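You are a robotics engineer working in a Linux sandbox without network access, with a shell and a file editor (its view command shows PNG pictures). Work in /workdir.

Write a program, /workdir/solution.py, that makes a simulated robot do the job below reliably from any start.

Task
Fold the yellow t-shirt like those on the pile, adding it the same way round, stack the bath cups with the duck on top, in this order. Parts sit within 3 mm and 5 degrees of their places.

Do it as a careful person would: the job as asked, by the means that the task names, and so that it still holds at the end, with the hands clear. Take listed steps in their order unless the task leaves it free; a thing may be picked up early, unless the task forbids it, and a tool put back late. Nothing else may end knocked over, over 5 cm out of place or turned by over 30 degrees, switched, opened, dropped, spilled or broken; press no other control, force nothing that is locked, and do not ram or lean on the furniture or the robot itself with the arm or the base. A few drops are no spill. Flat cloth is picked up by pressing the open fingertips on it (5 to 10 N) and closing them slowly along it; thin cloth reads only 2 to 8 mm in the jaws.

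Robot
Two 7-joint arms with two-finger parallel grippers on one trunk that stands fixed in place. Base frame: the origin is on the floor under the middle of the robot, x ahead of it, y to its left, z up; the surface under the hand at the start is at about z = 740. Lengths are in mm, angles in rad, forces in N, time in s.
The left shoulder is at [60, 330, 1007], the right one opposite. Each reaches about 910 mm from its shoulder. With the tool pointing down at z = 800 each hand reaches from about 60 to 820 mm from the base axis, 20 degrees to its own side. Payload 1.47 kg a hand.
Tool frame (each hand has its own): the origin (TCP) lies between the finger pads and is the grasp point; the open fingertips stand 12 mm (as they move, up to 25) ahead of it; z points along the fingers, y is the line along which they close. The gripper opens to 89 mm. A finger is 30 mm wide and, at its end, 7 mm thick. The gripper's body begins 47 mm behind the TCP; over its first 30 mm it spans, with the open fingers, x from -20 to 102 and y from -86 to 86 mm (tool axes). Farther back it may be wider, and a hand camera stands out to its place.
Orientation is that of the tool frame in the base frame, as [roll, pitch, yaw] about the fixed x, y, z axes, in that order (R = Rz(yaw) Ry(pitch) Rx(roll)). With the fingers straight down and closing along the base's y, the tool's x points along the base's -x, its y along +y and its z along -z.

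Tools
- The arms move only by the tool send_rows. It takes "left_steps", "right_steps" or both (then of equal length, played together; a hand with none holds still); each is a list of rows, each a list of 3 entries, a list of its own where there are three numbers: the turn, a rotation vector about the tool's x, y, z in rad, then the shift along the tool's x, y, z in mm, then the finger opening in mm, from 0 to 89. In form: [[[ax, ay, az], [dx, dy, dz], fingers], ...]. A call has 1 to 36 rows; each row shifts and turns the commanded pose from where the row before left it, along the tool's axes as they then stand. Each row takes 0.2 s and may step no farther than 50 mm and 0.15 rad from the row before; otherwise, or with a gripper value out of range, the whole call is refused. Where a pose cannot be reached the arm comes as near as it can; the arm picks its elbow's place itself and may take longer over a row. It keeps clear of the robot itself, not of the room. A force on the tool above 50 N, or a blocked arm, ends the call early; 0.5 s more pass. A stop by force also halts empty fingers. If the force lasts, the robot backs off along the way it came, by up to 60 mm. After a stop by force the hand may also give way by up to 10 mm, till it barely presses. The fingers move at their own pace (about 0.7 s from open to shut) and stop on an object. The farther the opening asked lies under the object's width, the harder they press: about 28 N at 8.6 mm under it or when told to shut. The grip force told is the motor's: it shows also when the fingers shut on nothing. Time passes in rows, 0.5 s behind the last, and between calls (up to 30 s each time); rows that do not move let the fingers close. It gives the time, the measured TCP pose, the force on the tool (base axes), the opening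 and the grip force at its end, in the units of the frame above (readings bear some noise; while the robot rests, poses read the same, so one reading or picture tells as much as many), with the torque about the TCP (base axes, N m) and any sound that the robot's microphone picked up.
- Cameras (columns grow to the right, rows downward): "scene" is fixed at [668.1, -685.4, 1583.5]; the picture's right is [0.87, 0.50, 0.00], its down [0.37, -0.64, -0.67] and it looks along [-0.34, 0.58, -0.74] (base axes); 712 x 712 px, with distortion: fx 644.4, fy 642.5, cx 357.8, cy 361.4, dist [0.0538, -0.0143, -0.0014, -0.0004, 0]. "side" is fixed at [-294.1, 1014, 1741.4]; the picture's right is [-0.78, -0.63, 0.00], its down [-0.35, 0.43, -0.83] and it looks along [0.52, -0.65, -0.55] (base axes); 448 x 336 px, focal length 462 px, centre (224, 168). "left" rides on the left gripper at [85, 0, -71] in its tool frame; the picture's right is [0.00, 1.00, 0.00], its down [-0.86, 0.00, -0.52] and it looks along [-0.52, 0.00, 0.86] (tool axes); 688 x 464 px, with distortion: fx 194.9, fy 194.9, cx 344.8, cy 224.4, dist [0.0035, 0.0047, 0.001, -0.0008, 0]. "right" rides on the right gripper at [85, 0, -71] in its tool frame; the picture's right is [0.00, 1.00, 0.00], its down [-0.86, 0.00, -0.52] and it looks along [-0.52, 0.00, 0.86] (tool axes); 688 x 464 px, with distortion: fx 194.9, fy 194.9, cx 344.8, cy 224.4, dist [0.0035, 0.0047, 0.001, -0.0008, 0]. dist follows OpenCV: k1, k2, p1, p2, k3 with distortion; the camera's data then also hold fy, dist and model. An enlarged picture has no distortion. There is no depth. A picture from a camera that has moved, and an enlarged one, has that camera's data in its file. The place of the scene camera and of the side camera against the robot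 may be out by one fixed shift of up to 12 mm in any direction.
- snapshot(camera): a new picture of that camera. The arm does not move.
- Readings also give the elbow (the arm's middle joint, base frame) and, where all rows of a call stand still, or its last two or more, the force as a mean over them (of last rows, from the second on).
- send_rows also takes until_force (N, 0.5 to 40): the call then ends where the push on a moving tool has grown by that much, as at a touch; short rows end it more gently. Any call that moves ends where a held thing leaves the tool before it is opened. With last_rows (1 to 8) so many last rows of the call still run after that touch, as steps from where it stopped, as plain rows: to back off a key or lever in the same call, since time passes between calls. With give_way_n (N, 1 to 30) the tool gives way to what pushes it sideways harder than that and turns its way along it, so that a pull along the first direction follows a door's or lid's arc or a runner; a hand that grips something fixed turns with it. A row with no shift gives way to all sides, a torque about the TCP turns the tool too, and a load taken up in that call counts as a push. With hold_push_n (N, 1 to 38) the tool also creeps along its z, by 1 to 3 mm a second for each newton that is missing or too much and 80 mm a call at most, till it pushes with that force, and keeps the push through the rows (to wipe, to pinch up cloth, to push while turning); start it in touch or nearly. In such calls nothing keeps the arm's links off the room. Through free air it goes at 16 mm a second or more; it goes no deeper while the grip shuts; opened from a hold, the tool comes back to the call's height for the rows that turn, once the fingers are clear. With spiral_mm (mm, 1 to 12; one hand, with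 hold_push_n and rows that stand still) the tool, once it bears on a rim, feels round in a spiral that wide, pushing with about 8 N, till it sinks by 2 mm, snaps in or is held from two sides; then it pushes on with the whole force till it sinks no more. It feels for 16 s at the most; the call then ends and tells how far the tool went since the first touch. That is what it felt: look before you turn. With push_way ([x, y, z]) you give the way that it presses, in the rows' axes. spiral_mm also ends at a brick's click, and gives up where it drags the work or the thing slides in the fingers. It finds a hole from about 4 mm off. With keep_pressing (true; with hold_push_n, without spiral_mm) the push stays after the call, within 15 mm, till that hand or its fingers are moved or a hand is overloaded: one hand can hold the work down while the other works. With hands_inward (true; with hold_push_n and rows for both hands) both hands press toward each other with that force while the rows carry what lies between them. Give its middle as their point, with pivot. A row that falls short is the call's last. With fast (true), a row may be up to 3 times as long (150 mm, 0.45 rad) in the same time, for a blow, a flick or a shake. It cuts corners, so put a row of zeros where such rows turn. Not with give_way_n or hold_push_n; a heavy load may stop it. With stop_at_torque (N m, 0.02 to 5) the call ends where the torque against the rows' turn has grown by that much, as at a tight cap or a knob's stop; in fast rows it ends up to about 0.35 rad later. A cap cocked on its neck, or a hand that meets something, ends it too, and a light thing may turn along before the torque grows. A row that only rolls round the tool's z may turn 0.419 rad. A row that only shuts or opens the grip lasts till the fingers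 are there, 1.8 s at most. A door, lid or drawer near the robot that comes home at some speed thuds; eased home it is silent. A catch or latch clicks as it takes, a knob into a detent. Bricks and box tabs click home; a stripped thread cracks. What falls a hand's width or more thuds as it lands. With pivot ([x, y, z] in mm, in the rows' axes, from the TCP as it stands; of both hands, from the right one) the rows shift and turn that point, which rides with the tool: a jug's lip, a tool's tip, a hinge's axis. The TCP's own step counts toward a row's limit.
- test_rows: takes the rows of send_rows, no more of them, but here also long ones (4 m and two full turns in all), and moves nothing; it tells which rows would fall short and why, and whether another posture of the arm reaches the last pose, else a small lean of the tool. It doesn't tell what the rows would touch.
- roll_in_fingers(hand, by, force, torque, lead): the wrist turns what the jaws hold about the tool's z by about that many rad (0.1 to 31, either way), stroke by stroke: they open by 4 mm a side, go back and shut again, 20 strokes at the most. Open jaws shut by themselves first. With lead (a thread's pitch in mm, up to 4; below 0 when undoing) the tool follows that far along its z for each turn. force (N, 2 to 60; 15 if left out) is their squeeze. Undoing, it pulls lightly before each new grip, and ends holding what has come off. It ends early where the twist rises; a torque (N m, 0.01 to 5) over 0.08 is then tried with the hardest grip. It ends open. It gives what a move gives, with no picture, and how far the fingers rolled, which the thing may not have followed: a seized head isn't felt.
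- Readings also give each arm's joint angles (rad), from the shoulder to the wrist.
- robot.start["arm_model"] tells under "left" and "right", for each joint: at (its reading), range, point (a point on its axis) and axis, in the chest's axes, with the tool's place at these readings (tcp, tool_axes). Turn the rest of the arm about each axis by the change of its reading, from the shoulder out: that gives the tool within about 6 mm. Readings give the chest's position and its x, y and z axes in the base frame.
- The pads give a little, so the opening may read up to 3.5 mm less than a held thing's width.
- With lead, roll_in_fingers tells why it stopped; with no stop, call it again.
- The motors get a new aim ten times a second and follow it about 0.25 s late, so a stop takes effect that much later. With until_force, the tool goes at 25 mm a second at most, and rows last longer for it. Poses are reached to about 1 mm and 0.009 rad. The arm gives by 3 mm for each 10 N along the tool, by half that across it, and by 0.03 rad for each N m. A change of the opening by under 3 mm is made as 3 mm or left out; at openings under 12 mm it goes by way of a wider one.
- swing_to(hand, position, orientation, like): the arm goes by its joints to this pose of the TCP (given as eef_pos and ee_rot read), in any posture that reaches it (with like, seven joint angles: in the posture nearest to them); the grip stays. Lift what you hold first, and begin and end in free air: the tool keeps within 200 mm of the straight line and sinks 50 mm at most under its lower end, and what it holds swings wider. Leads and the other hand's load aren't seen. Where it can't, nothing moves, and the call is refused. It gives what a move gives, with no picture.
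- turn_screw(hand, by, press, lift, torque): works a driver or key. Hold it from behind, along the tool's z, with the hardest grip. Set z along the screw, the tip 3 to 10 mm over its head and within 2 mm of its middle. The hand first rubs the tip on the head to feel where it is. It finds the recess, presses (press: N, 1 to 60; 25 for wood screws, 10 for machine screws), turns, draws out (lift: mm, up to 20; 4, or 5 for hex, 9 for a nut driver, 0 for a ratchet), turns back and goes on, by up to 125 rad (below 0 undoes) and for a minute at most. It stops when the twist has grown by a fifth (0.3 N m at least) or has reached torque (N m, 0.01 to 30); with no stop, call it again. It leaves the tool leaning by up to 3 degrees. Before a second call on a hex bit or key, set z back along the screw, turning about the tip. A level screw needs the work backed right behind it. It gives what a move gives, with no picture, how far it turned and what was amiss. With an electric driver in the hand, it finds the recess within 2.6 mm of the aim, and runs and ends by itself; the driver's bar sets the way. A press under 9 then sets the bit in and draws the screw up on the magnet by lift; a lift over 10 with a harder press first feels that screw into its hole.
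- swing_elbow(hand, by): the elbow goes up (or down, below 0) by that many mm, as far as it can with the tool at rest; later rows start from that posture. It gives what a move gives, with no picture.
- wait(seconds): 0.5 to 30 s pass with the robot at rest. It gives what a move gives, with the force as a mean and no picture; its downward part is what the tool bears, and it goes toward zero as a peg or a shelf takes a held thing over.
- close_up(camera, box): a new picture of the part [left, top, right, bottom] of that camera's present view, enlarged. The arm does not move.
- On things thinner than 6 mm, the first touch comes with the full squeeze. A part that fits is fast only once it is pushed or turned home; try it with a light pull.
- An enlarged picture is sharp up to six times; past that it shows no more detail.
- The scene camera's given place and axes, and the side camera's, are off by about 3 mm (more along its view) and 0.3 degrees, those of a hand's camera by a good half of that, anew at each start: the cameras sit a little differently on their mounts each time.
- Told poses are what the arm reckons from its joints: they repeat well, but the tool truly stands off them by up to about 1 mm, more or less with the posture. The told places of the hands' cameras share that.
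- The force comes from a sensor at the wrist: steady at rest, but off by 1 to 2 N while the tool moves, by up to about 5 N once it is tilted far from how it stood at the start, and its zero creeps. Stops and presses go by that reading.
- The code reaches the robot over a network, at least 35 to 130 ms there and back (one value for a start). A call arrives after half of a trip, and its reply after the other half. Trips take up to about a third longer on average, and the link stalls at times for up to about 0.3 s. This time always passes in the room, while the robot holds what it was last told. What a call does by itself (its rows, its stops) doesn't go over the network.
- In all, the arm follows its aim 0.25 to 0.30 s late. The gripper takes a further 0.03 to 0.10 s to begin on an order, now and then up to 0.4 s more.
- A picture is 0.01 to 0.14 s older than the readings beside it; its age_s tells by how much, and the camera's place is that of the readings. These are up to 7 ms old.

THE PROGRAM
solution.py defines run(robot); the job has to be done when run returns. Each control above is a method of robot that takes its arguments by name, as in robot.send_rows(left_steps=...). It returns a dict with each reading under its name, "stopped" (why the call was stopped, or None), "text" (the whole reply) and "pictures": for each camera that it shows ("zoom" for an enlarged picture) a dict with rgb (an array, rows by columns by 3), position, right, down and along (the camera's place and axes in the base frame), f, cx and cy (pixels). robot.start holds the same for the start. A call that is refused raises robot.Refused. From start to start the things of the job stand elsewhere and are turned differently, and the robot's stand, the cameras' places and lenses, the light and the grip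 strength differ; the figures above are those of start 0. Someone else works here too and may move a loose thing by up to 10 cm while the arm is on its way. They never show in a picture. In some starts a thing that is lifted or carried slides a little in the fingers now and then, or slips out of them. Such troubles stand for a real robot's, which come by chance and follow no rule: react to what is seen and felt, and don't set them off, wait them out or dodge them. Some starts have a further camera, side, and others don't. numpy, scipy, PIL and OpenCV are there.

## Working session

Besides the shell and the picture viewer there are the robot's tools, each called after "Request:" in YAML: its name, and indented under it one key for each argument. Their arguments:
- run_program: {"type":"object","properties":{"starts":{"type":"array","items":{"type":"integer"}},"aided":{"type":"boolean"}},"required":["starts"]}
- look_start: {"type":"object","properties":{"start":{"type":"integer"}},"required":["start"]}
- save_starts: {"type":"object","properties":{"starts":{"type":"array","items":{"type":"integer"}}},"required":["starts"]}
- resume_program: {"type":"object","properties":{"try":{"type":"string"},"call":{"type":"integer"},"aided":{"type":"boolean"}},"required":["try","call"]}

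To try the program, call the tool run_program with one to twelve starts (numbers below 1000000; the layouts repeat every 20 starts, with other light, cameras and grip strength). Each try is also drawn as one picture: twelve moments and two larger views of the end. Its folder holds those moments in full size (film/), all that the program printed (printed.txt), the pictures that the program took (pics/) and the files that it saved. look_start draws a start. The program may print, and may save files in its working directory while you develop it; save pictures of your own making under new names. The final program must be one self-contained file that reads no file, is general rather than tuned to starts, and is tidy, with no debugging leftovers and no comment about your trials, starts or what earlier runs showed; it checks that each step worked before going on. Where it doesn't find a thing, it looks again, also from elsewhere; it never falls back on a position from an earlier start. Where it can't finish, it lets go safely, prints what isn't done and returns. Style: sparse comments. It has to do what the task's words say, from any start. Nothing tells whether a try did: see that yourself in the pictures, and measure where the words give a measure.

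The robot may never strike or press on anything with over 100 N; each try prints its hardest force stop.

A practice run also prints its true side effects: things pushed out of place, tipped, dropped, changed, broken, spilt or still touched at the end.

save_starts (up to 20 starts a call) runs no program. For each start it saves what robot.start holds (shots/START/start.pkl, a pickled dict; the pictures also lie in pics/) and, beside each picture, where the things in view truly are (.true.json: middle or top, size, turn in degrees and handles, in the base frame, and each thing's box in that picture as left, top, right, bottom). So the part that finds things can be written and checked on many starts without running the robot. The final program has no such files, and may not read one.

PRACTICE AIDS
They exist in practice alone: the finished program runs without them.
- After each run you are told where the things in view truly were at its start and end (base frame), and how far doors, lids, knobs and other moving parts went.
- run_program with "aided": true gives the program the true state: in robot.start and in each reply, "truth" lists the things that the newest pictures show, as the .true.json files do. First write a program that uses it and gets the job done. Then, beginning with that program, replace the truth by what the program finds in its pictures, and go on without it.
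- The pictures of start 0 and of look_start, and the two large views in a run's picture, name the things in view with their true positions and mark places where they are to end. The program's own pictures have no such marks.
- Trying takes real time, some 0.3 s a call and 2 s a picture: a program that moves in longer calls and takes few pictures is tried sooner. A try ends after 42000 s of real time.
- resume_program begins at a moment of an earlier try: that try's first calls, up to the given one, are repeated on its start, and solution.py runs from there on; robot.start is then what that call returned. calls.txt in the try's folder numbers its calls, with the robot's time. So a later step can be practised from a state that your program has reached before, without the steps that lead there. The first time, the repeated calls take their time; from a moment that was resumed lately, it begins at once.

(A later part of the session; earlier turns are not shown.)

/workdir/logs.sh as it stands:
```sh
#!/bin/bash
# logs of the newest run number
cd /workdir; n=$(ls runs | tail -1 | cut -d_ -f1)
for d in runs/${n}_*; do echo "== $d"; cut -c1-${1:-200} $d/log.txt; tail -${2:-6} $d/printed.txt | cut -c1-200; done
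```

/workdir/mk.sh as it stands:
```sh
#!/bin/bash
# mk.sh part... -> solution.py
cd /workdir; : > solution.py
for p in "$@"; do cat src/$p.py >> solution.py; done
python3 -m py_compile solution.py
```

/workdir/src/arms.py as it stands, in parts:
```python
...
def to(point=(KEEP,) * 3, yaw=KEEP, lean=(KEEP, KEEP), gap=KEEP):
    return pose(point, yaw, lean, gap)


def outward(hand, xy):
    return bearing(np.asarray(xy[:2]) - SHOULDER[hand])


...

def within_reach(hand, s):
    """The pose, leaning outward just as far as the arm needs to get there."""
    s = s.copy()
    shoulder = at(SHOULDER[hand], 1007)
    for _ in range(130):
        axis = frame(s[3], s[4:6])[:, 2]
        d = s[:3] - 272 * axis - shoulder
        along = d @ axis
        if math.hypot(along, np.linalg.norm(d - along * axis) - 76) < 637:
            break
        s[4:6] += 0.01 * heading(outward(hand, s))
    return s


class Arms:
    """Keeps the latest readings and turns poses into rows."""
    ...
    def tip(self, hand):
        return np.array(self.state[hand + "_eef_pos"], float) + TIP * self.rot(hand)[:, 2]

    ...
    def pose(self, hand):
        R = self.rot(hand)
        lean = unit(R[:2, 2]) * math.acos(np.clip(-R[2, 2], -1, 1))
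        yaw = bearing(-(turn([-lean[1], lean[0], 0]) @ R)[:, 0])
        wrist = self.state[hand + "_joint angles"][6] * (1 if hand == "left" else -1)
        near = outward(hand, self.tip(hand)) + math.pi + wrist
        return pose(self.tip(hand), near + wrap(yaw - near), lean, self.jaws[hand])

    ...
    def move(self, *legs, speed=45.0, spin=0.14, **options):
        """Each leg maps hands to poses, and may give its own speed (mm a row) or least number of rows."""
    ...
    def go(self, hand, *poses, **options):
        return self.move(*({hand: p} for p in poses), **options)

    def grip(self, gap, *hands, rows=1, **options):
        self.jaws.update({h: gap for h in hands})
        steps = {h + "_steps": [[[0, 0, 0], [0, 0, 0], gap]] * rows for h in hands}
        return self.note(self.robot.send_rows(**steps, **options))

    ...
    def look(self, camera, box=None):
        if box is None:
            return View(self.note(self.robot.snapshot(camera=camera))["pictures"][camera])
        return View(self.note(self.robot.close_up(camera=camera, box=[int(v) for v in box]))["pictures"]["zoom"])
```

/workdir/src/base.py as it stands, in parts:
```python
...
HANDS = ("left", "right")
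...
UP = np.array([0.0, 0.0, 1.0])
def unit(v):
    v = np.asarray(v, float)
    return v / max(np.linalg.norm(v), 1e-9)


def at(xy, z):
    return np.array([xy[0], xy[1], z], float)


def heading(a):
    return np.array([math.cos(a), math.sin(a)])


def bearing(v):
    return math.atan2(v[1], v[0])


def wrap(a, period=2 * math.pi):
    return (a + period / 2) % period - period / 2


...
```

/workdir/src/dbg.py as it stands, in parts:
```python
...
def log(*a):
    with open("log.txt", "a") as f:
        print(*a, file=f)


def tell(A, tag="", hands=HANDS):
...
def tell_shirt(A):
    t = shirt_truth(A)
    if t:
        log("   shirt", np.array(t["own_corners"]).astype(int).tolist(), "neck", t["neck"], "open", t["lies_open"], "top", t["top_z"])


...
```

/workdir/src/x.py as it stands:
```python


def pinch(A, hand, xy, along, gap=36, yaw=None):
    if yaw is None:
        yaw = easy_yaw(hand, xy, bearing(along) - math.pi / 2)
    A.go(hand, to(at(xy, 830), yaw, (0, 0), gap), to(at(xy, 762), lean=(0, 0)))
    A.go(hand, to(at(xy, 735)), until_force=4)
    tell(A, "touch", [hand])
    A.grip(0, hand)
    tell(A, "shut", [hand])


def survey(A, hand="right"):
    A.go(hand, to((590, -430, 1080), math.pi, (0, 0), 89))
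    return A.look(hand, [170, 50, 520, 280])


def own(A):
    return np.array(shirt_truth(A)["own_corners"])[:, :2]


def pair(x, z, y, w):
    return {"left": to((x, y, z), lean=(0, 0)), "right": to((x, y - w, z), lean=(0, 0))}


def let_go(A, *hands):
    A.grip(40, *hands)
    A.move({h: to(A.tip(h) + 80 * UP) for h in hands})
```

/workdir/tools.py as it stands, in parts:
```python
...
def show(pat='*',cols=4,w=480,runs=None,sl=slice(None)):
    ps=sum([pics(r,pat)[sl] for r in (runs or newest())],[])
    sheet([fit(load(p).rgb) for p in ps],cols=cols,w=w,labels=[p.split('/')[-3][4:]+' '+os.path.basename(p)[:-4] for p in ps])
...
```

View /workdir/v/a.jpg

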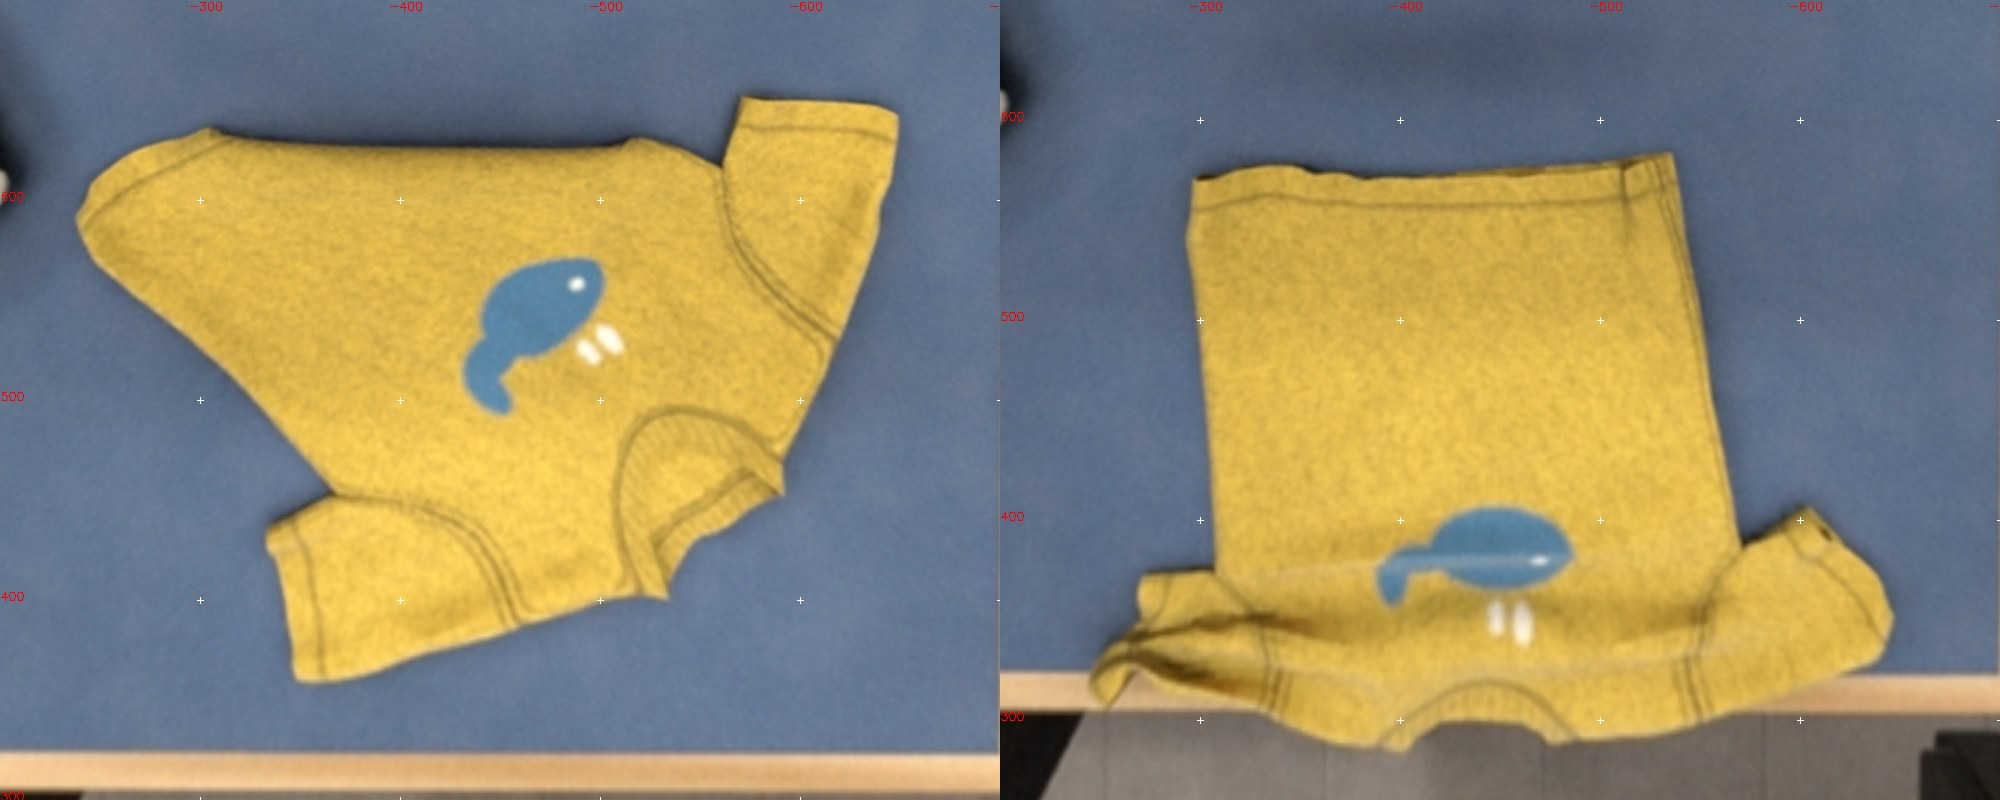

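```bash
cd /workdir
sed -n '15,26p' runs/007_start11/calls.txt | tr '\n' ';'
python3 - <<'E'
s=open('src/arms.py').read()
s=s.replace('def within_reach(hand, s):','def within_reach(hand, s, way=None):')
s=s.replace('s[4:6] += 0.01 * heading(outward(hand, s))','s[4:6] += 0.01 * (heading(outward(hand, s)) if way is None else way)')
open('src/arms.py','w').write(s)
s=open('src/x.py').read()
s=s.replace('''    A.go(hand, to(at(xy, 830), yaw, (0, 0), gap), to(at(xy, 762), lean=(0, 0)))
    A.go(hand, to(at(xy, 735)), until_force=4)
''','''    way = heading(yaw) * np.sign(heading(yaw) @ heading(outward(hand, xy)))
    s = within_reach(hand, to(at(xy, 780), yaw, (0, 0), gap), way)
    A.go(hand, to(at(xy, 830), yaw, s[4:6], gap), to(at(xy, 762), lean=s[4:6]))
    A.go(hand, to(at(xy, 735)), until_force=4)
''')
s+='''

class Frame:
    def __init__(self, neck, v):
        self.o, self.v = np.array(neck, float), unit(v)
        self.u = np.array([self.v[1], -self.v[0]])

    def __call__(self, u, v):
        return self.o + u * self.u + v * self.v
'''
open('src/x.py','w').write(s)
E
cat > src/e.py <<'E'


def run(robot):
    A = Arms(robot)
    F = Frame((426.75, -563), (0.728, 0.686))
    n = {s: unit(0.866 * F.v - 0.5 * s * F.u) for s in (1, -1)}
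    pinch(A, "right", F(160, 71) + 10 * n[1], n[1])
    pinch(A, "left", F(-160, 71) + 10 * n[-1], n[-1])
    l, r = A.pose("left"), A.pose("right")
    w = np.linalg.norm((l - r)[:2])
    rot = wrap(math.pi / 2 - bearing(l - r))
    log(w, rot)
    A.move({"left": to(at(l, 900)), "right": to(at(r, 900))},
           {"left": to((420, -280, 1080), l[3] + rot, (0, 0)), "right": to((420, -280 - w, 1080), r[3] + rot, (0, 0))})
    tell(A, "both"); tell_shirt(A)
    A.move(pair(270, 1080, -280, w), pair(270, 900, -280, w))
    A.look("scene"); A.look("side")
    A.move(pair(340, 800, -280, w), pair(560, 770, -280, w), pair(605, 752, -280, w))
    tell(A, "laid"); tell_shirt(A)
    let_go(A, *HANDS)
    A.move({"left": to((380, -100, 950), lean=(0, 0)), "right": to((590, -430, 1080), math.pi, (0, 0), 89)})
    survey(A); A.look("scene")
    tell(A, "end"); tell_shirt(A)
E
./mk.sh base arms dbg x e
```

```text
15 34.8 s snapshot;16 38.2 s send_rows;17 41.8 s send_rows;18 45.2 s send_rows;19 46.4 s send_rows;20 47.5 s send_rows;21 50.6 s send_rows;22 52.2 s send_rows;23 52.2 s close_up;24 57.6 s send_rows;25 59.3 s send_rows;26 61.1 s send_rows;
```

Request:
resume_program:
  try: "007_start11"
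  call: 23
  aided: true

```text
start 11: the program ran to its end; ended at 83 s after 17 calls; force stops 0; side effects: none; picture: runs/008_start11/film.png
truly, at the start (base frame, mm): yellow t-shirt middle [412.0, -392.0, 773.0], its own corners (two of the hem, then the upper outer ends) [[467.0, -362.0, 742.0], [420.0, -375.0, 742.0], [335.0, -342.0, 744.0], [445.0, -494.0, 741.0]], the middle of its top edge [334.0, -435.0, 750.0], 24% lying open; orange bath cup middle [364.0, 208.0, 756.0], turned 72.0 degrees; green bath cup middle [740.0, 58.0, 756.0], turned 74.0 degrees; teal bath cup middle [661.0, 102.0, 756.0], turned 116.0 degrees; blue bath cup middle [361.0, 62.0, 756.0], turned 74.0 degrees; purple bath cup middle [684.0, 219.0, 756.0], turned 127.0 degrees; toy duck middle [483.0, 220.0, 760.0], turned -49.0 degrees; red bath cup middle [500.0, 130.0, 756.0], turned 90.0 degrees; folded pink t-shirt middle [629.0, -114.0, 790.0], turned -54.0 degrees; folded cream t-shirt middle [633.0, -121.0, 770.0], turned -53.0 degrees; folded blue t-shirt middle [634.0, -113.0, 750.0], turned -56.0 degrees; red square bottle middle [485.0, 525.0, 792.0], turned -87.0 degrees
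truly, at the end (base frame, mm): yellow t-shirt middle [526.0, -441.0, 746.0], its own corners (two of the hem, then the upper outer ends) [[367.0, -556.0, 753.0], [364.0, -314.0, 753.0], [612.0, -249.0, 760.0], [626.0, -627.0, 756.0]], the middle of its top edge [537.0, -446.0, 746.0], 75% lying open; orange bath cup middle [364.0, 208.0, 756.0], turned 72.0 degrees; green bath cup middle [740.0, 58.0, 756.0], turned 74.0 degrees; teal bath cup middle [661.0, 102.0, 756.0], turned 116.0 degrees; blue bath cup middle [361.0, 62.0, 756.0], turned 74.0 degrees; purple bath cup middle [684.0, 219.0, 756.0], turned 127.0 degrees; toy duck middle [483.0, 220.0, 760.0], turned -49.0 degrees; folded pink t-shirt middle [629.0, -114.0, 790.0], turned -54.0 degrees; folded cream t-shirt middle [633.0, -121.0, 770.0], turned -53.0 degrees; red bath cup middle [500.0, 130.0, 756.0], turned 90.0 degrees; folded blue t-shirt middle [634.0, -113.0, 750.0], turned -56.0 degrees
```

```bash
cd /workdir; ./logs.sh; python3 -c "
from tools import *
show(cols=2,w=600,sl=slice(-4,None))"; tail -22 $(ls -d runs/*|tail -1)/calls.txt | tr '\n' ';'
```

```text
== runs/008_start11
[71|56.6] touch R[ 591 -620  742] y2.85 l0.01 o35.7 f[ 0.  -0.4  1.4] STOP stopped in row 1 (right hand): the force on the tool changed by as much as was asked; the 
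[86|58.6] shut R[ 591 -620  743] y2.84 l0.01 o3.1 f[-0.2  0.8  2.5]
[135|64.3] touch L[ 379 -396  746] y1.80 l0.32 o37.1 f[1.2 0.7 1.5] STOP stopped in row 1 (left hand): the force on the tool changed by as much as was asked; the c
[146|65.5] shut L[ 379 -395  747] y1.80 l0.32 o2.7 f[1.2 0.7 1.9]
309.2220872763728 -0.7548082324671967
[174|69.0] both L[ 421 -280 1079] y1.05 l0.30 o2.7 f[ 0.5  0.2 -0.4] R[ 420 -590 1080] y2.09 l0.00 o3.1 f[-0.1  0.4 -0.2]
   shirt [[422, -536, 834], [450, -322, 823], [429, -250, 1084], [438, -631, 1092]] neck [369.0, -446.0, 1032.0] open 0.26 top 1097.0
[231|75.2] laid L[ 607 -281  753] y1.04 l0.43 o2.7 f[0.6 1.1 0. ] R[ 605 -588  752] y2.09 l0.00 o3.1 f[-0.7  0.2  0.1]
   shirt [[367, -556, 753], [365, -313, 753], [615, -252, 760], [625, -627, 761]] neck [537.0, -446.0, 746.0] open 0.73 top 770.0
[248|82.5] end L[ 381 -101  950] y1.05 l0.00 o40.1 f[ 0.  -0.2 -0.4] R[ 590 -429 1081] y3.14 l0.00 o88.7 f[-0.4  0.3  0.6]
   shirt [[367, -556, 753], [364, -314, 753], [612, -249, 760], [626, -627, 756]] neck [537.0, -446.0, 746.0] open 0.75 top 769.0
19 46.4 s send_rows;20 47.5 s send_rows;21 50.6 s send_rows;22 52.2 s send_rows;23 52.2 s close_up;24 54.8 s send_rows;25 56.6 s send_rows;26 58.6 s send_rows;27 62.6 s send_rows;28 64.3 s send_rows;29 65.5 s send_rows;30 69.0 s send_rows;31 72.1 s send_rows;32 72.2 s snapshot;33 72.3 s snapshot;34 75.2 s send_rows;35 76.4 s send_rows;36 78.2 s send_rows;37 81.5 s send_rows;38 82.5 s send_rows;39 82.6 s close_up;40 82.7 s snapshot;
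```

View /workdir/v/a.jpg

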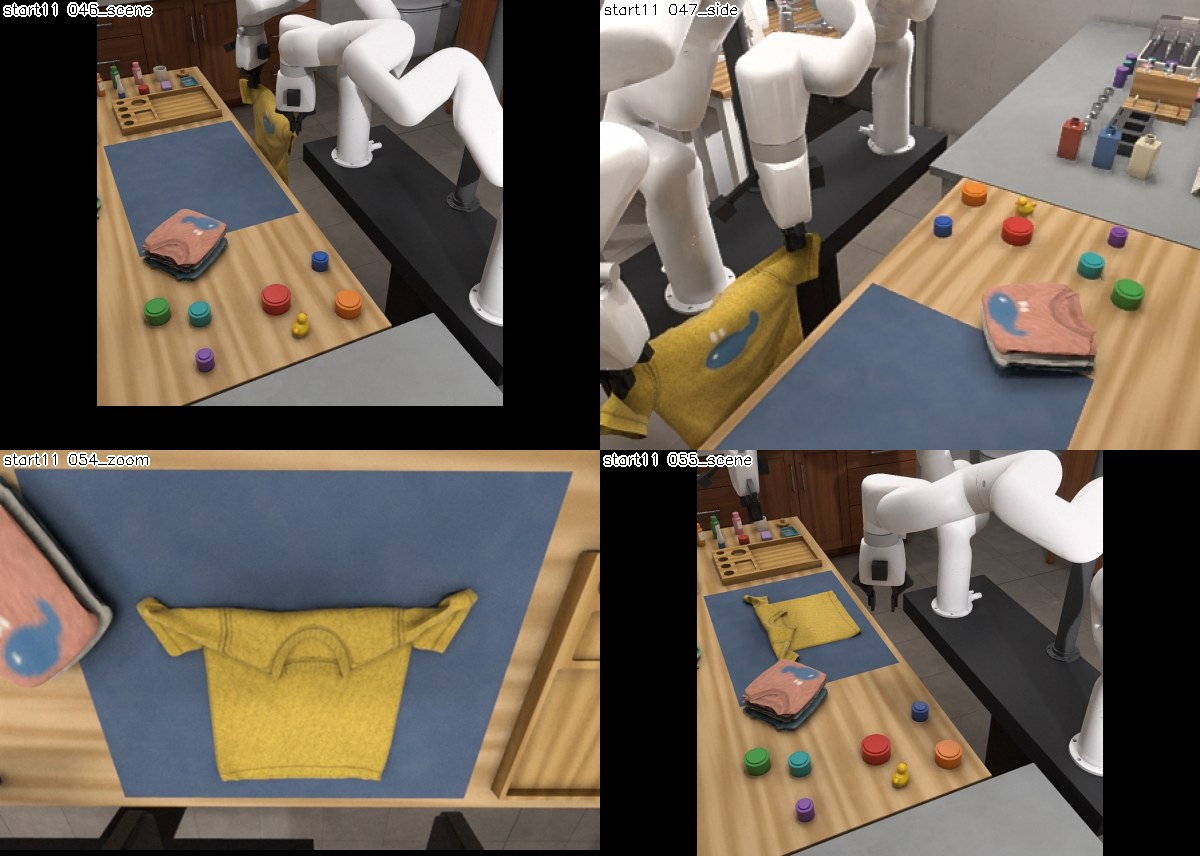

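```bash
cd /workdir; cat >> src/x.py <<'E'


def arc(a, b, height, end=750, n=6):
    a, b = np.asarray(a, float)[:2], np.asarray(b, float)[:2]
    out = []
    for t in np.arange(1, n + 1) / n:
        s = (1 - math.cos(math.pi * t)) / 2
        out.append(at(a + s * (b - a), 743 + (end - 743) * s + height * math.sin(math.pi * t)))
    return out


def peek(A, c=(500, -436)):
    A.go("right", to(A.tip("right") + 60 * UP), to((c[0] + 70, c[1], 1000), math.pi, (0, 0), 89))
    return A.look("right", [170, 50, 520, 280])


def carry(A, a, b, height, end=752):
    n = unit(np.subtract(b, a))
    pinch(A, "right", a + 8 * n, n, gap=30)
    A.go("right", *[to(p) for p in arc(a + 8 * n, b - 12 * n, height, end)])
    A.grip(24, "right")
    peek(A)
    tell_shirt(A)
E
cat > src/e.py <<'E'


def run(robot):
    A = Arms(robot)
    V = np.array
    carry(A, V([470, -311.]), V([470, -405.]), 35)
    carry(A, V([572, -597.]), V([572, -431.]), 60)
    carry(A, V([382, -556.]), V([382, -472.]), 35)
E
./mk.sh base arms dbg x e
```

```text
(no output)
```

Request:
resume_program:
  try: "008_start11"
  call: 39
  aided: true

```text
start 11: the program ran to its end; ended at 115 s after 21 calls; force stops 0; side effects: none; picture: runs/009_start11/film.png
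truly, at the start (base frame, mm): yellow t-shirt middle [412.0, -392.0, 773.0], its own corners (two of the hem, then the upper outer ends) [[467.0, -362.0, 742.0], [420.0, -375.0, 742.0], [335.0, -342.0, 744.0], [445.0, -494.0, 741.0]], the middle of its top edge [334.0, -435.0, 750.0], 24% lying open; orange bath cup middle [364.0, 208.0, 756.0], turned 72.0 degrees; green bath cup middle [740.0, 58.0, 756.0], turned 74.0 degrees; teal bath cup middle [661.0, 102.0, 756.0], turned 116.0 degrees; blue bath cup middle [361.0, 62.0, 756.0], turned 74.0 degrees; purple bath cup middle [684.0, 219.0, 756.0], turned 127.0 degrees; toy duck middle [483.0, 220.0, 760.0], turned -49.0 degrees; red bath cup middle [500.0, 130.0, 756.0], turned 90.0 degrees; folded pink t-shirt middle [629.0, -114.0, 790.0], turned -54.0 degrees; folded cream t-shirt middle [633.0, -121.0, 770.0], turned -53.0 degrees; folded blue t-shirt middle [634.0, -113.0, 750.0], turned -56.0 degrees; red square bottle middle [485.0, 525.0, 792.0], turned -87.0 degrees
truly, at the end (base frame, mm): yellow t-shirt middle [523.0, -426.0, 750.0], its own corners (two of the hem, then the upper outer ends) [[363.0, -487.0, 746.0], [395.0, -342.0, 751.0], [552.0, -268.0, 757.0], [608.0, -459.0, 788.0]], the middle of its top edge [538.0, -447.0, 746.0], 48% lying open; orange bath cup middle [364.0, 208.0, 756.0], turned 72.0 degrees; green bath cup middle [740.0, 58.0, 756.0], turned 74.0 degrees; teal bath cup middle [661.0, 102.0, 756.0], turned 116.0 degrees; blue bath cup middle [361.0, 62.0, 756.0], turned 74.0 degrees; purple bath cup middle [684.0, 219.0, 756.0], turned 127.0 degrees; toy duck middle [483.0, 220.0, 760.0], turned -49.0 degrees; folded pink t-shirt middle [629.0, -114.0, 790.0],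 turned -54.0 degrees; folded cream t-shirt middle [633.0, -121.0, 770.0], turned -53.0 degrees; red bath cup middle [500.0, 130.0, 756.0], turned 90.0 degrees; folded blue t-shirt middle [634.0, -113.0, 750.0], turned -56.0 degrees; green flannel middle [892.0, -464.0, 762.0], its own corners [[977.0, -437.0, 744.0], [895.0, -491.0, 743.0], [961.0, -499.0, 761.0], [804.0, -338.0, 745.0]], 23% lying open
```

```bash
cd /workdir; ./logs.sh 110; python3 -c "
from tools import *
show(cols=3,w=600,sl=slice(-3,None))"; tail -1 $(ls -d runs/*|tail -1)/calls.txt | tr '\n' ';'
```

```text
== runs/009_start11
[191|86.9] touch R[ 471 -318  742] y3.14 l0.00 o29.6 f[-0.1  0.   1.7] STOP stopped in row 1 (right hand): the
[206|88.1] shut R[ 471 -319  742] y3.14 l0.01 o3.7 f[ 0.  -0.9  3.3]
   shirt [[366, -548, 753], [392, -336, 751], [546, -265, 757], [621, -623, 755]] neck [536.0, -441.0, 746.0] 
[268|97.0] touch R[ 573 -589  743] y3.14 l0.00 o29.6 f[-0.2 -0.2  1.8] STOP stopped in row 1 (right hand): the
[278|98.2] shut R[ 572 -589  743] y3.14 l0.00 o3.7 f[-0.3  0.4  2.4]
   shirt [[365, -480, 747], [395, -342, 751], [552, -268, 757], [609, -460, 788]] neck [538.0, -447.0, 746.0] 
[312|107.4] touch R[ 382 -549  740] y3.14 l0.00 o29.6 f[-0.2  0.   0.5] STOP stopped in row 1 (right hand): th
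[312|108.7] shut R[ 382 -549  740] y3.14 l0.00 o0.0 f[-0.4  0.2  0.1]
   shirt [[363, -487, 746], [395, -342, 751], [552, -268, 757], [608, -459, 788]] neck [538.0, -447.0, 746.0] 
60 114.9 s close_up;
```

View /workdir/v/a.jpg

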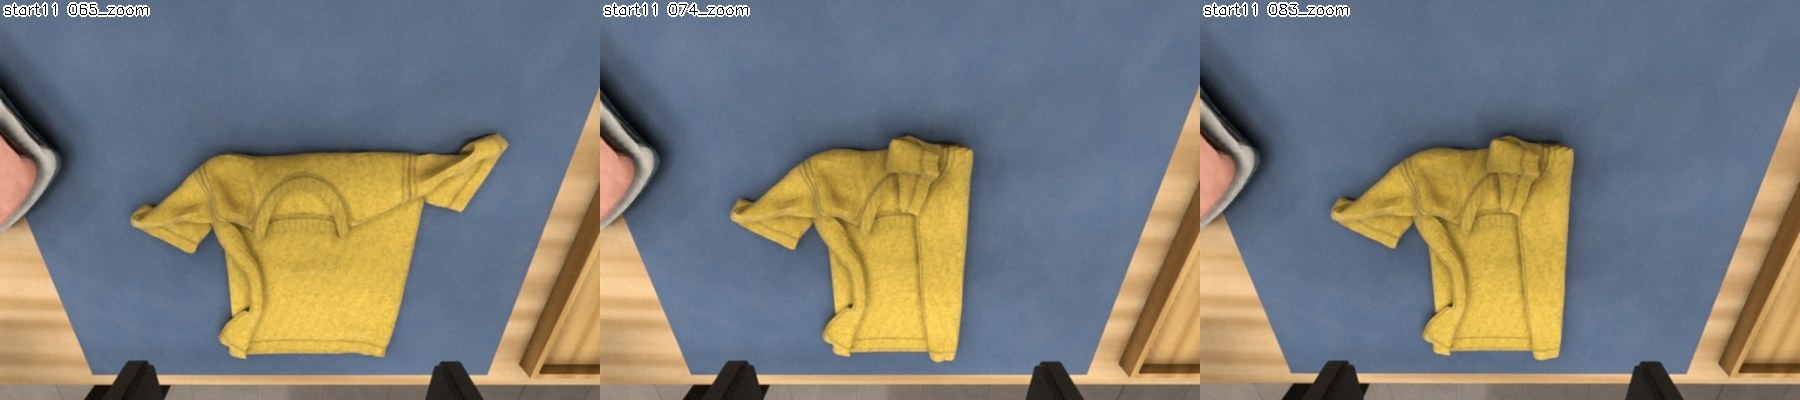

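```bash
cd /workdir
cat > src/e.py <<'E'


def run(robot):
    A = Arms(robot)
    F = Frame((426.75, -563), (0.728, 0.686))
    n = {s: unit(0.93 * F.v - 0.36 * s * F.u) for s in (1, -1)}
    A.go("right", to((560, -620, 900)))
    pinch(A, "left", F(-90, 33) + 9 * n[-1], n[-1], gap=30)
    A.look("left")
    pinch(A, "right", F(90, 33) + 9 * n[1], n[1], gap=30)
    l, r = A.pose("left"), A.pose("right")
    w = np.linalg.norm((l - r)[:2])
    G = Frame((665, -385), -heading(0.35))
    rot = wrap(bearing(G.u) - bearing(l - r))
    log(w, rot)
    def two(v, z):
        return {"left": to(at(G(w / 2, v), z), l[3] + rot, (0, 0)), "right": to(at(G(-w / 2, v), z), r[3] + rot, (0, 0))}
    A.move({"left": to(at(l, 850) + [0, 40, 0]), "right": to(at(r, 850) + [0, 40, 0])}, two(330, 1080))
    tell(A, "both"); tell_shirt(A)
    A.move(two(440, 1080), two(440, 950))
    A.look("scene"); A.look("side")
    A.move(two(330, 820), two(80, 775), two(40, 752))
    tell(A, "laid"); tell_shirt(A)
    let_go(A, *HANDS)
    A.move({"left": to((380, -100, 950), lean=(0, 0)), "right": to((590, -430, 1080), math.pi, (0, 0), 89)})
    survey(A)
    tell(A, "end"); tell_shirt(A)
E
./mk.sh base arms dbg x e
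```

```text
(no output)
```

Request:
resume_program:
  try: "007_start11"
  call: 23
  aided: true

```text
start 11: the program ran to its end; ended at 82 s after 18 calls; force stops 0; side effects: none; picture: runs/010_start11/film.png
truly, at the start (base frame, mm): yellow t-shirt middle [412.0, -392.0, 773.0], its own corners (two of the hem, then the upper outer ends) [[467.0, -362.0, 742.0], [420.0, -375.0, 742.0], [335.0, -342.0, 744.0], [445.0, -494.0, 741.0]], the middle of its top edge [334.0, -435.0, 750.0], 24% lying open; orange bath cup middle [364.0, 208.0, 756.0], turned 72.0 degrees; green bath cup middle [740.0, 58.0, 756.0], turned 74.0 degrees; teal bath cup middle [661.0, 102.0, 756.0], turned 116.0 degrees; blue bath cup middle [361.0, 62.0, 756.0], turned 74.0 degrees; purple bath cup middle [684.0, 219.0, 756.0], turned 127.0 degrees; toy duck middle [483.0, 220.0, 760.0], turned -49.0 degrees; red bath cup middle [500.0, 130.0, 756.0], turned 90.0 degrees; folded pink t-shirt middle [629.0, -114.0, 790.0], turned -54.0 degrees; folded cream t-shirt middle [633.0, -121.0, 770.0], turned -53.0 degrees; folded blue t-shirt middle [634.0, -113.0, 750.0], turned -56.0 degrees; red square bottle middle [485.0, 525.0, 792.0], turned -87.0 degrees
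truly, at the end (base frame, mm): yellow t-shirt middle [522.0, -442.0, 745.0], its own corners (two of the hem, then the upper outer ends) [[404.0, -596.0, 742.0], [327.0, -405.0, 750.0], [524.0, -322.0, 765.0], [589.0, -538.0, 765.0]], the middle of its top edge [660.0, -387.0, 742.0], 83% lying open; orange bath cup middle [364.0, 208.0, 756.0], turned 72.0 degrees; green bath cup middle [740.0, 58.0, 756.0], turned 74.0 degrees; teal bath cup middle [661.0, 102.0, 756.0], turned 116.0 degrees; blue bath cup middle [361.0, 62.0, 756.0], turned 74.0 degrees; purple bath cup middle [684.0, 219.0, 756.0], turned 127.0 degrees; toy duck middle [483.0, 220.0, 760.0], turned -49.0 degrees; folded pink t-shirt middle [629.0, -114.0, 790.0], turned -54.0 degrees; folded cream t-shirt middle [633.0, -121.0, 770.0], turned -53.0 degrees; red bath cup middle [500.0, 130.0, 756.0], turned 90.0 degrees; folded blue t-shirt middle [634.0, -113.0, 750.0], turned -56.0 degrees
```

```bash
cd /workdir; ./logs.sh 170; python3 -c "
from tools import *
show(cols=2,w=600,sl=slice(-4,None))"; tail -1 $(ls -d runs/*|tail -1)/calls.txt | tr '\n' ';'
```

```text
== runs/010_start11
[13|60.6] touch L[ 397 -472  753] y1.96 l0.78 o31.3 f[1.2 2.1 1.2] STOP stopped in row 1 (left hand): the force on the tool changed by as much as was asked; the c
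[19|61.8] shut L[ 398 -472  753] y1.96 l0.78 o2.0 f[1.3 1.6 1.9]
[45|66.3] touch R[ 516 -598  743] y2.69 l0.00 o29.9 f[-0.1 -0.3  1.7] STOP stopped in row 1 (right hand): the force on the tool changed by as much as was asked; the 
[53|67.5] shut R[ 516 -598  743] y2.69 l0.01 o2.4 f[-0.4  0.5  2.5]
173.2498040496753 -0.40044989839447753
[70|70.0] both L[ 325 -417 1079] y1.55 l0.58 o1.7 f[ 0.9  1.5 -0.1] R[ 386 -580 1080] y2.29 l0.01 o2.4 f[-0.4 -0.1 -0.1]
   shirt [[377, -601, 788], [329, -399, 774], [261, -421, 1020], [351, -641, 1016]] neck [327.0, -512.0, 1065.0] open 0.18 top 1094.0
[80|71.6] NOT ARRIVED L[ 305 -424 1080] y1.56 l0.58 o2.0 f[ 1.3  1.2 -0.1] R[ 352 -592 1080] y2.29 l0.00 o2.4 f[-0.3  0.1 -0.2]
      ['left hand out of reach, approached as far as the arm can: row 1 (row 1: the arm would meet the other arm; short by 13.0 mm and 0.017 rad)', "left joints allow a t
[110|76.0] laid L[ 596 -320  751] y1.56 l0.56 o1.7 f[1.2 1.3 2.5] R[ 656 -481  752] y2.29 l0.00 o2.4 f[-0.5  0.2  0.3]
   shirt [[404, -596, 742], [327, -405, 750], [529, -323, 765], [592, -542, 766]] neck [612.0, -406.0, 767.0] open 0.77 top 781.0
[125|82.3] end L[ 380 -100  950] y1.56 l0.00 o39.4 f[ 0.3 -0.4 -0.4] R[ 590 -430 1080] y3.14 l0.00 o88.4 f[-0.4  0.1  0. ]
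   shirt [[404, -596, 742], [327, -405, 750], [524, -322, 765], [589, -538, 765]] neck [660.0, -387.0, 742.0] open 0.83 top 773.0
41 82.3 s close_up;
```

View /workdir/v/a.jpg

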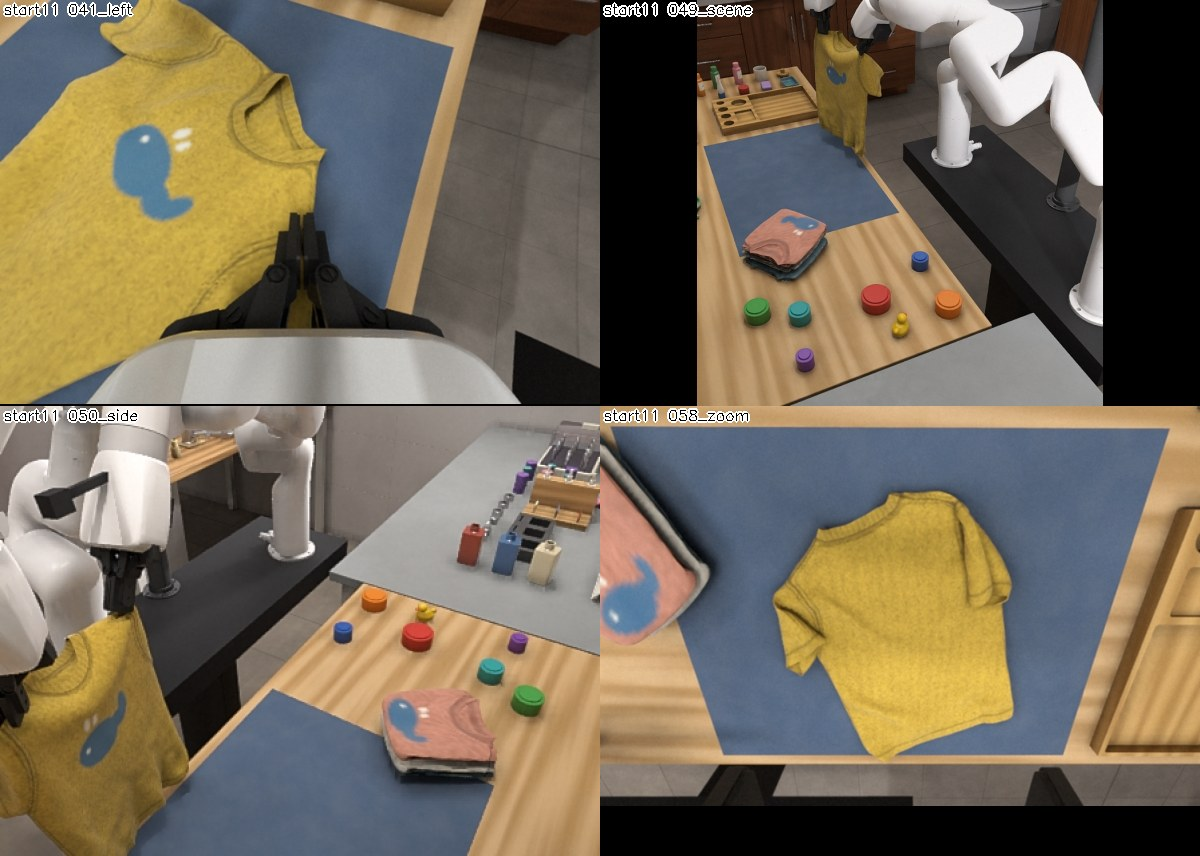

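```bash
cd /workdir
cat > src/e.py <<'E'


def run(robot):
    A = Arms(robot)
    F = Frame((426.75, -563), (0.728, 0.686))
    A.go("right", to((420, -520, 900)))
    pinch(A, "left", F(-108, 322), F.u, gap=30)
    A.look("left")
    pinch(A, "right", F(-78, 42), F.u, gap=34)
    A.look("right")
    l, r = A.pose("left"), A.pose("right")
    w = np.linalg.norm((l - r)[:2])
    rot = wrap(math.pi / 2 - bearing(l - r))
    log(w, rot)
    def two(x, z, dx=0, dz=0):
        return {"left": to((x + dx, -290, z + dz), l[3] + rot, (0, 0)), "right": to((x, -290 - w, z), r[3] + rot, (0, 0))}
    A.move({"left": to(at(l, 850)), "right": to(at(r, 850))}, two(400, 1080))
    tell(A, "both"); tell_shirt(A)
    A.move(two(320, 1060), two(320, 990))
    A.look("scene"); A.look("side")
    A.move(two(430, 860, 0, 20), two(590, 770, 10, 30), two(615, 755, 0, 40), two(615, 752, -25, 28), two(615, 752, -38, 2))
    tell(A, "laid"); tell_shirt(A)
    A.grip(24, *HANDS)
    A.move({h: to(A.tip(h) + 80 * UP) for h in HANDS}, {"left": to((380, -100, 950), lean=(0, 0)), "right": to((590, -430, 1080), math.pi, (0, 0), 89)})
    survey(A)
    tell(A, "end"); tell_shirt(A)
E
./mk.sh base arms dbg x e
```

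```text
(no output)
```

Request:
resume_program:
  try: "007_start11"
  call: 23
  aided: true

```text
start 11: the program ran to its end; ended at 87 s after 18 calls; force stops 1, the hardest at 58 N; side effects: none; picture: runs/011_start11/film.png
truly, at the start (base frame, mm): yellow t-shirt middle [412.0, -392.0, 773.0], its own corners (two of the hem, then the upper outer ends) [[467.0, -362.0, 742.0], [420.0, -375.0, 742.0], [335.0, -342.0, 744.0], [445.0, -494.0, 741.0]], the middle of its top edge [334.0, -435.0, 750.0], 24% lying open; orange bath cup middle [364.0, 208.0, 756.0], turned 72.0 degrees; green bath cup middle [740.0, 58.0, 756.0], turned 74.0 degrees; teal bath cup middle [661.0, 102.0, 756.0], turned 116.0 degrees; blue bath cup middle [361.0, 62.0, 756.0], turned 74.0 degrees; purple bath cup middle [684.0, 219.0, 756.0], turned 127.0 degrees; toy duck middle [483.0, 220.0, 760.0], turned -49.0 degrees; red bath cup middle [500.0, 130.0, 756.0], turned 90.0 degrees; folded pink t-shirt middle [629.0, -114.0, 790.0], turned -54.0 degrees; folded cream t-shirt middle [633.0, -121.0, 770.0], turned -53.0 degrees; folded blue t-shirt middle [634.0, -113.0, 750.0], turned -56.0 degrees; red square bottle middle [485.0, 525.0, 792.0], turned -87.0 degrees
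truly, at the end (base frame, mm): yellow t-shirt middle [474.0, -552.0, 755.0], its own corners (two of the hem, then the upper outer ends) [[523.0, -543.0, 750.0], [343.0, -531.0, 757.0], [524.0, -610.0, 751.0], [346.0, -603.0, 741.0]], the middle of its top edge [555.0, -619.0, 742.0], 33% lying open; orange bath cup middle [364.0, 208.0, 756.0], turned 72.0 degrees; green bath cup middle [740.0, 58.0, 756.0], turned 74.0 degrees; teal bath cup middle [661.0, 102.0, 756.0], turned 116.0 degrees; blue bath cup middle [361.0, 62.0, 756.0], turned 74.0 degrees; purple bath cup middle [684.0, 219.0, 756.0], turned 127.0 degrees; toy duck middle [483.0, 220.0, 760.0], turned -49.0 degrees; folded pink t-shirt middle [646.0, -136.0, 790.0], turned -48.0 degrees; red bath cup middle [500.0, 130.0, 756.0], turned 90.0 degrees; folded cream t-shirt middle [648.0, -139.0, 770.0], turned -47.0 degrees; folded blue t-shirt middle [645.0, -128.0, 750.0], turned -50.0 degrees
```

```bash
cd /workdir; ./logs.sh 170; python3 -c "
from tools import *
show(cols=3,w=600,sl=slice(-5,None))"; tail -1 $(ls -d runs/*|tail -1)/calls.txt | tr '\n' ';'
```

```text
== runs/011_start11
[8|61.0] NOT ARRIVED L[ 597 -269  845] y0.69 l1.55 o31.3 f[2.6 4.8 2.8] R[ 420 -518  899] y3.14 l0.00 o88.7 f[-0.3  0.  -0.1] STOP stopped in row 27 (left hand): the forc
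      ["left joints allow a turn about the tool's z of: [0.0, -5.934]", 'stops so far: 1, the hardest at 58 N', 'stopped in row 27 (left hand): the force on the tool pass
[11|62.0] touch L[ 597 -269  847] y0.69 l1.57 o31.3 f[3.2 4.5 2.3] STOP stopped in row 1 (left hand): the force on the tool changed by as much as was asked; the c
[13|63.2] shut L[ 598 -269  848] y0.70 l1.57 o0.0 f[2.6 5.  2.7]
[30|67.3] touch R[ 404 -478  743] y3.90 l0.00 o33.7 f[-0.2 -0.3  1.7] STOP stopped in row 1 (right hand): the force on the tool changed by as much as was asked; the 
[76|72.9] shut R[ 404 -479  743] y3.89 l0.00 o4.8 f[ 0.  -0.8  3.3]
285.168644777743 0.7451632963255066
[104|77.0] both L[ 401 -289 1080] y1.44 l0.30 o0.0 f[0.4 0.3 0. ] R[ 402 -575 1080] y4.64 l0.00 o4.4 f[-0.3 -0.1 -0.3]
   shirt [[439, -542, 744], [342, -554, 804], [376, -594, 984], [422, -586, 801]] neck [431.0, -612.0, 1014.0] open 0.11 top 1092.0
[132|81.6] laid L[ 576 -289  753] y1.45 l0.38 o0.0 f[ 0.2  1.  -0.3] R[ 615 -577  752] y4.63 l0.00 o4.8 f[-0.3  0.1  0.4]
   shirt [[523, -543, 750], [344, -532, 757], [526, -609, 752], [347, -603, 741]] neck [557.0, -619.0, 742.0] open 0.33 top 792.0
[148|87.1] end L[ 380 -100  950] y1.45 l0.00 o24.1 f[ 0.3 -0.3 -0.1] R[ 590 -431 1080] y3.14 l0.00 o88.7 f[-0.3 -0.2 -0.1]
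   shirt [[523, -543, 750], [343, -531, 757], [524, -610, 751], [346, -603, 741]] neck [555.0, -619.0, 742.0] open 0.33 top 791.0
41 87.2 s close_up;
```

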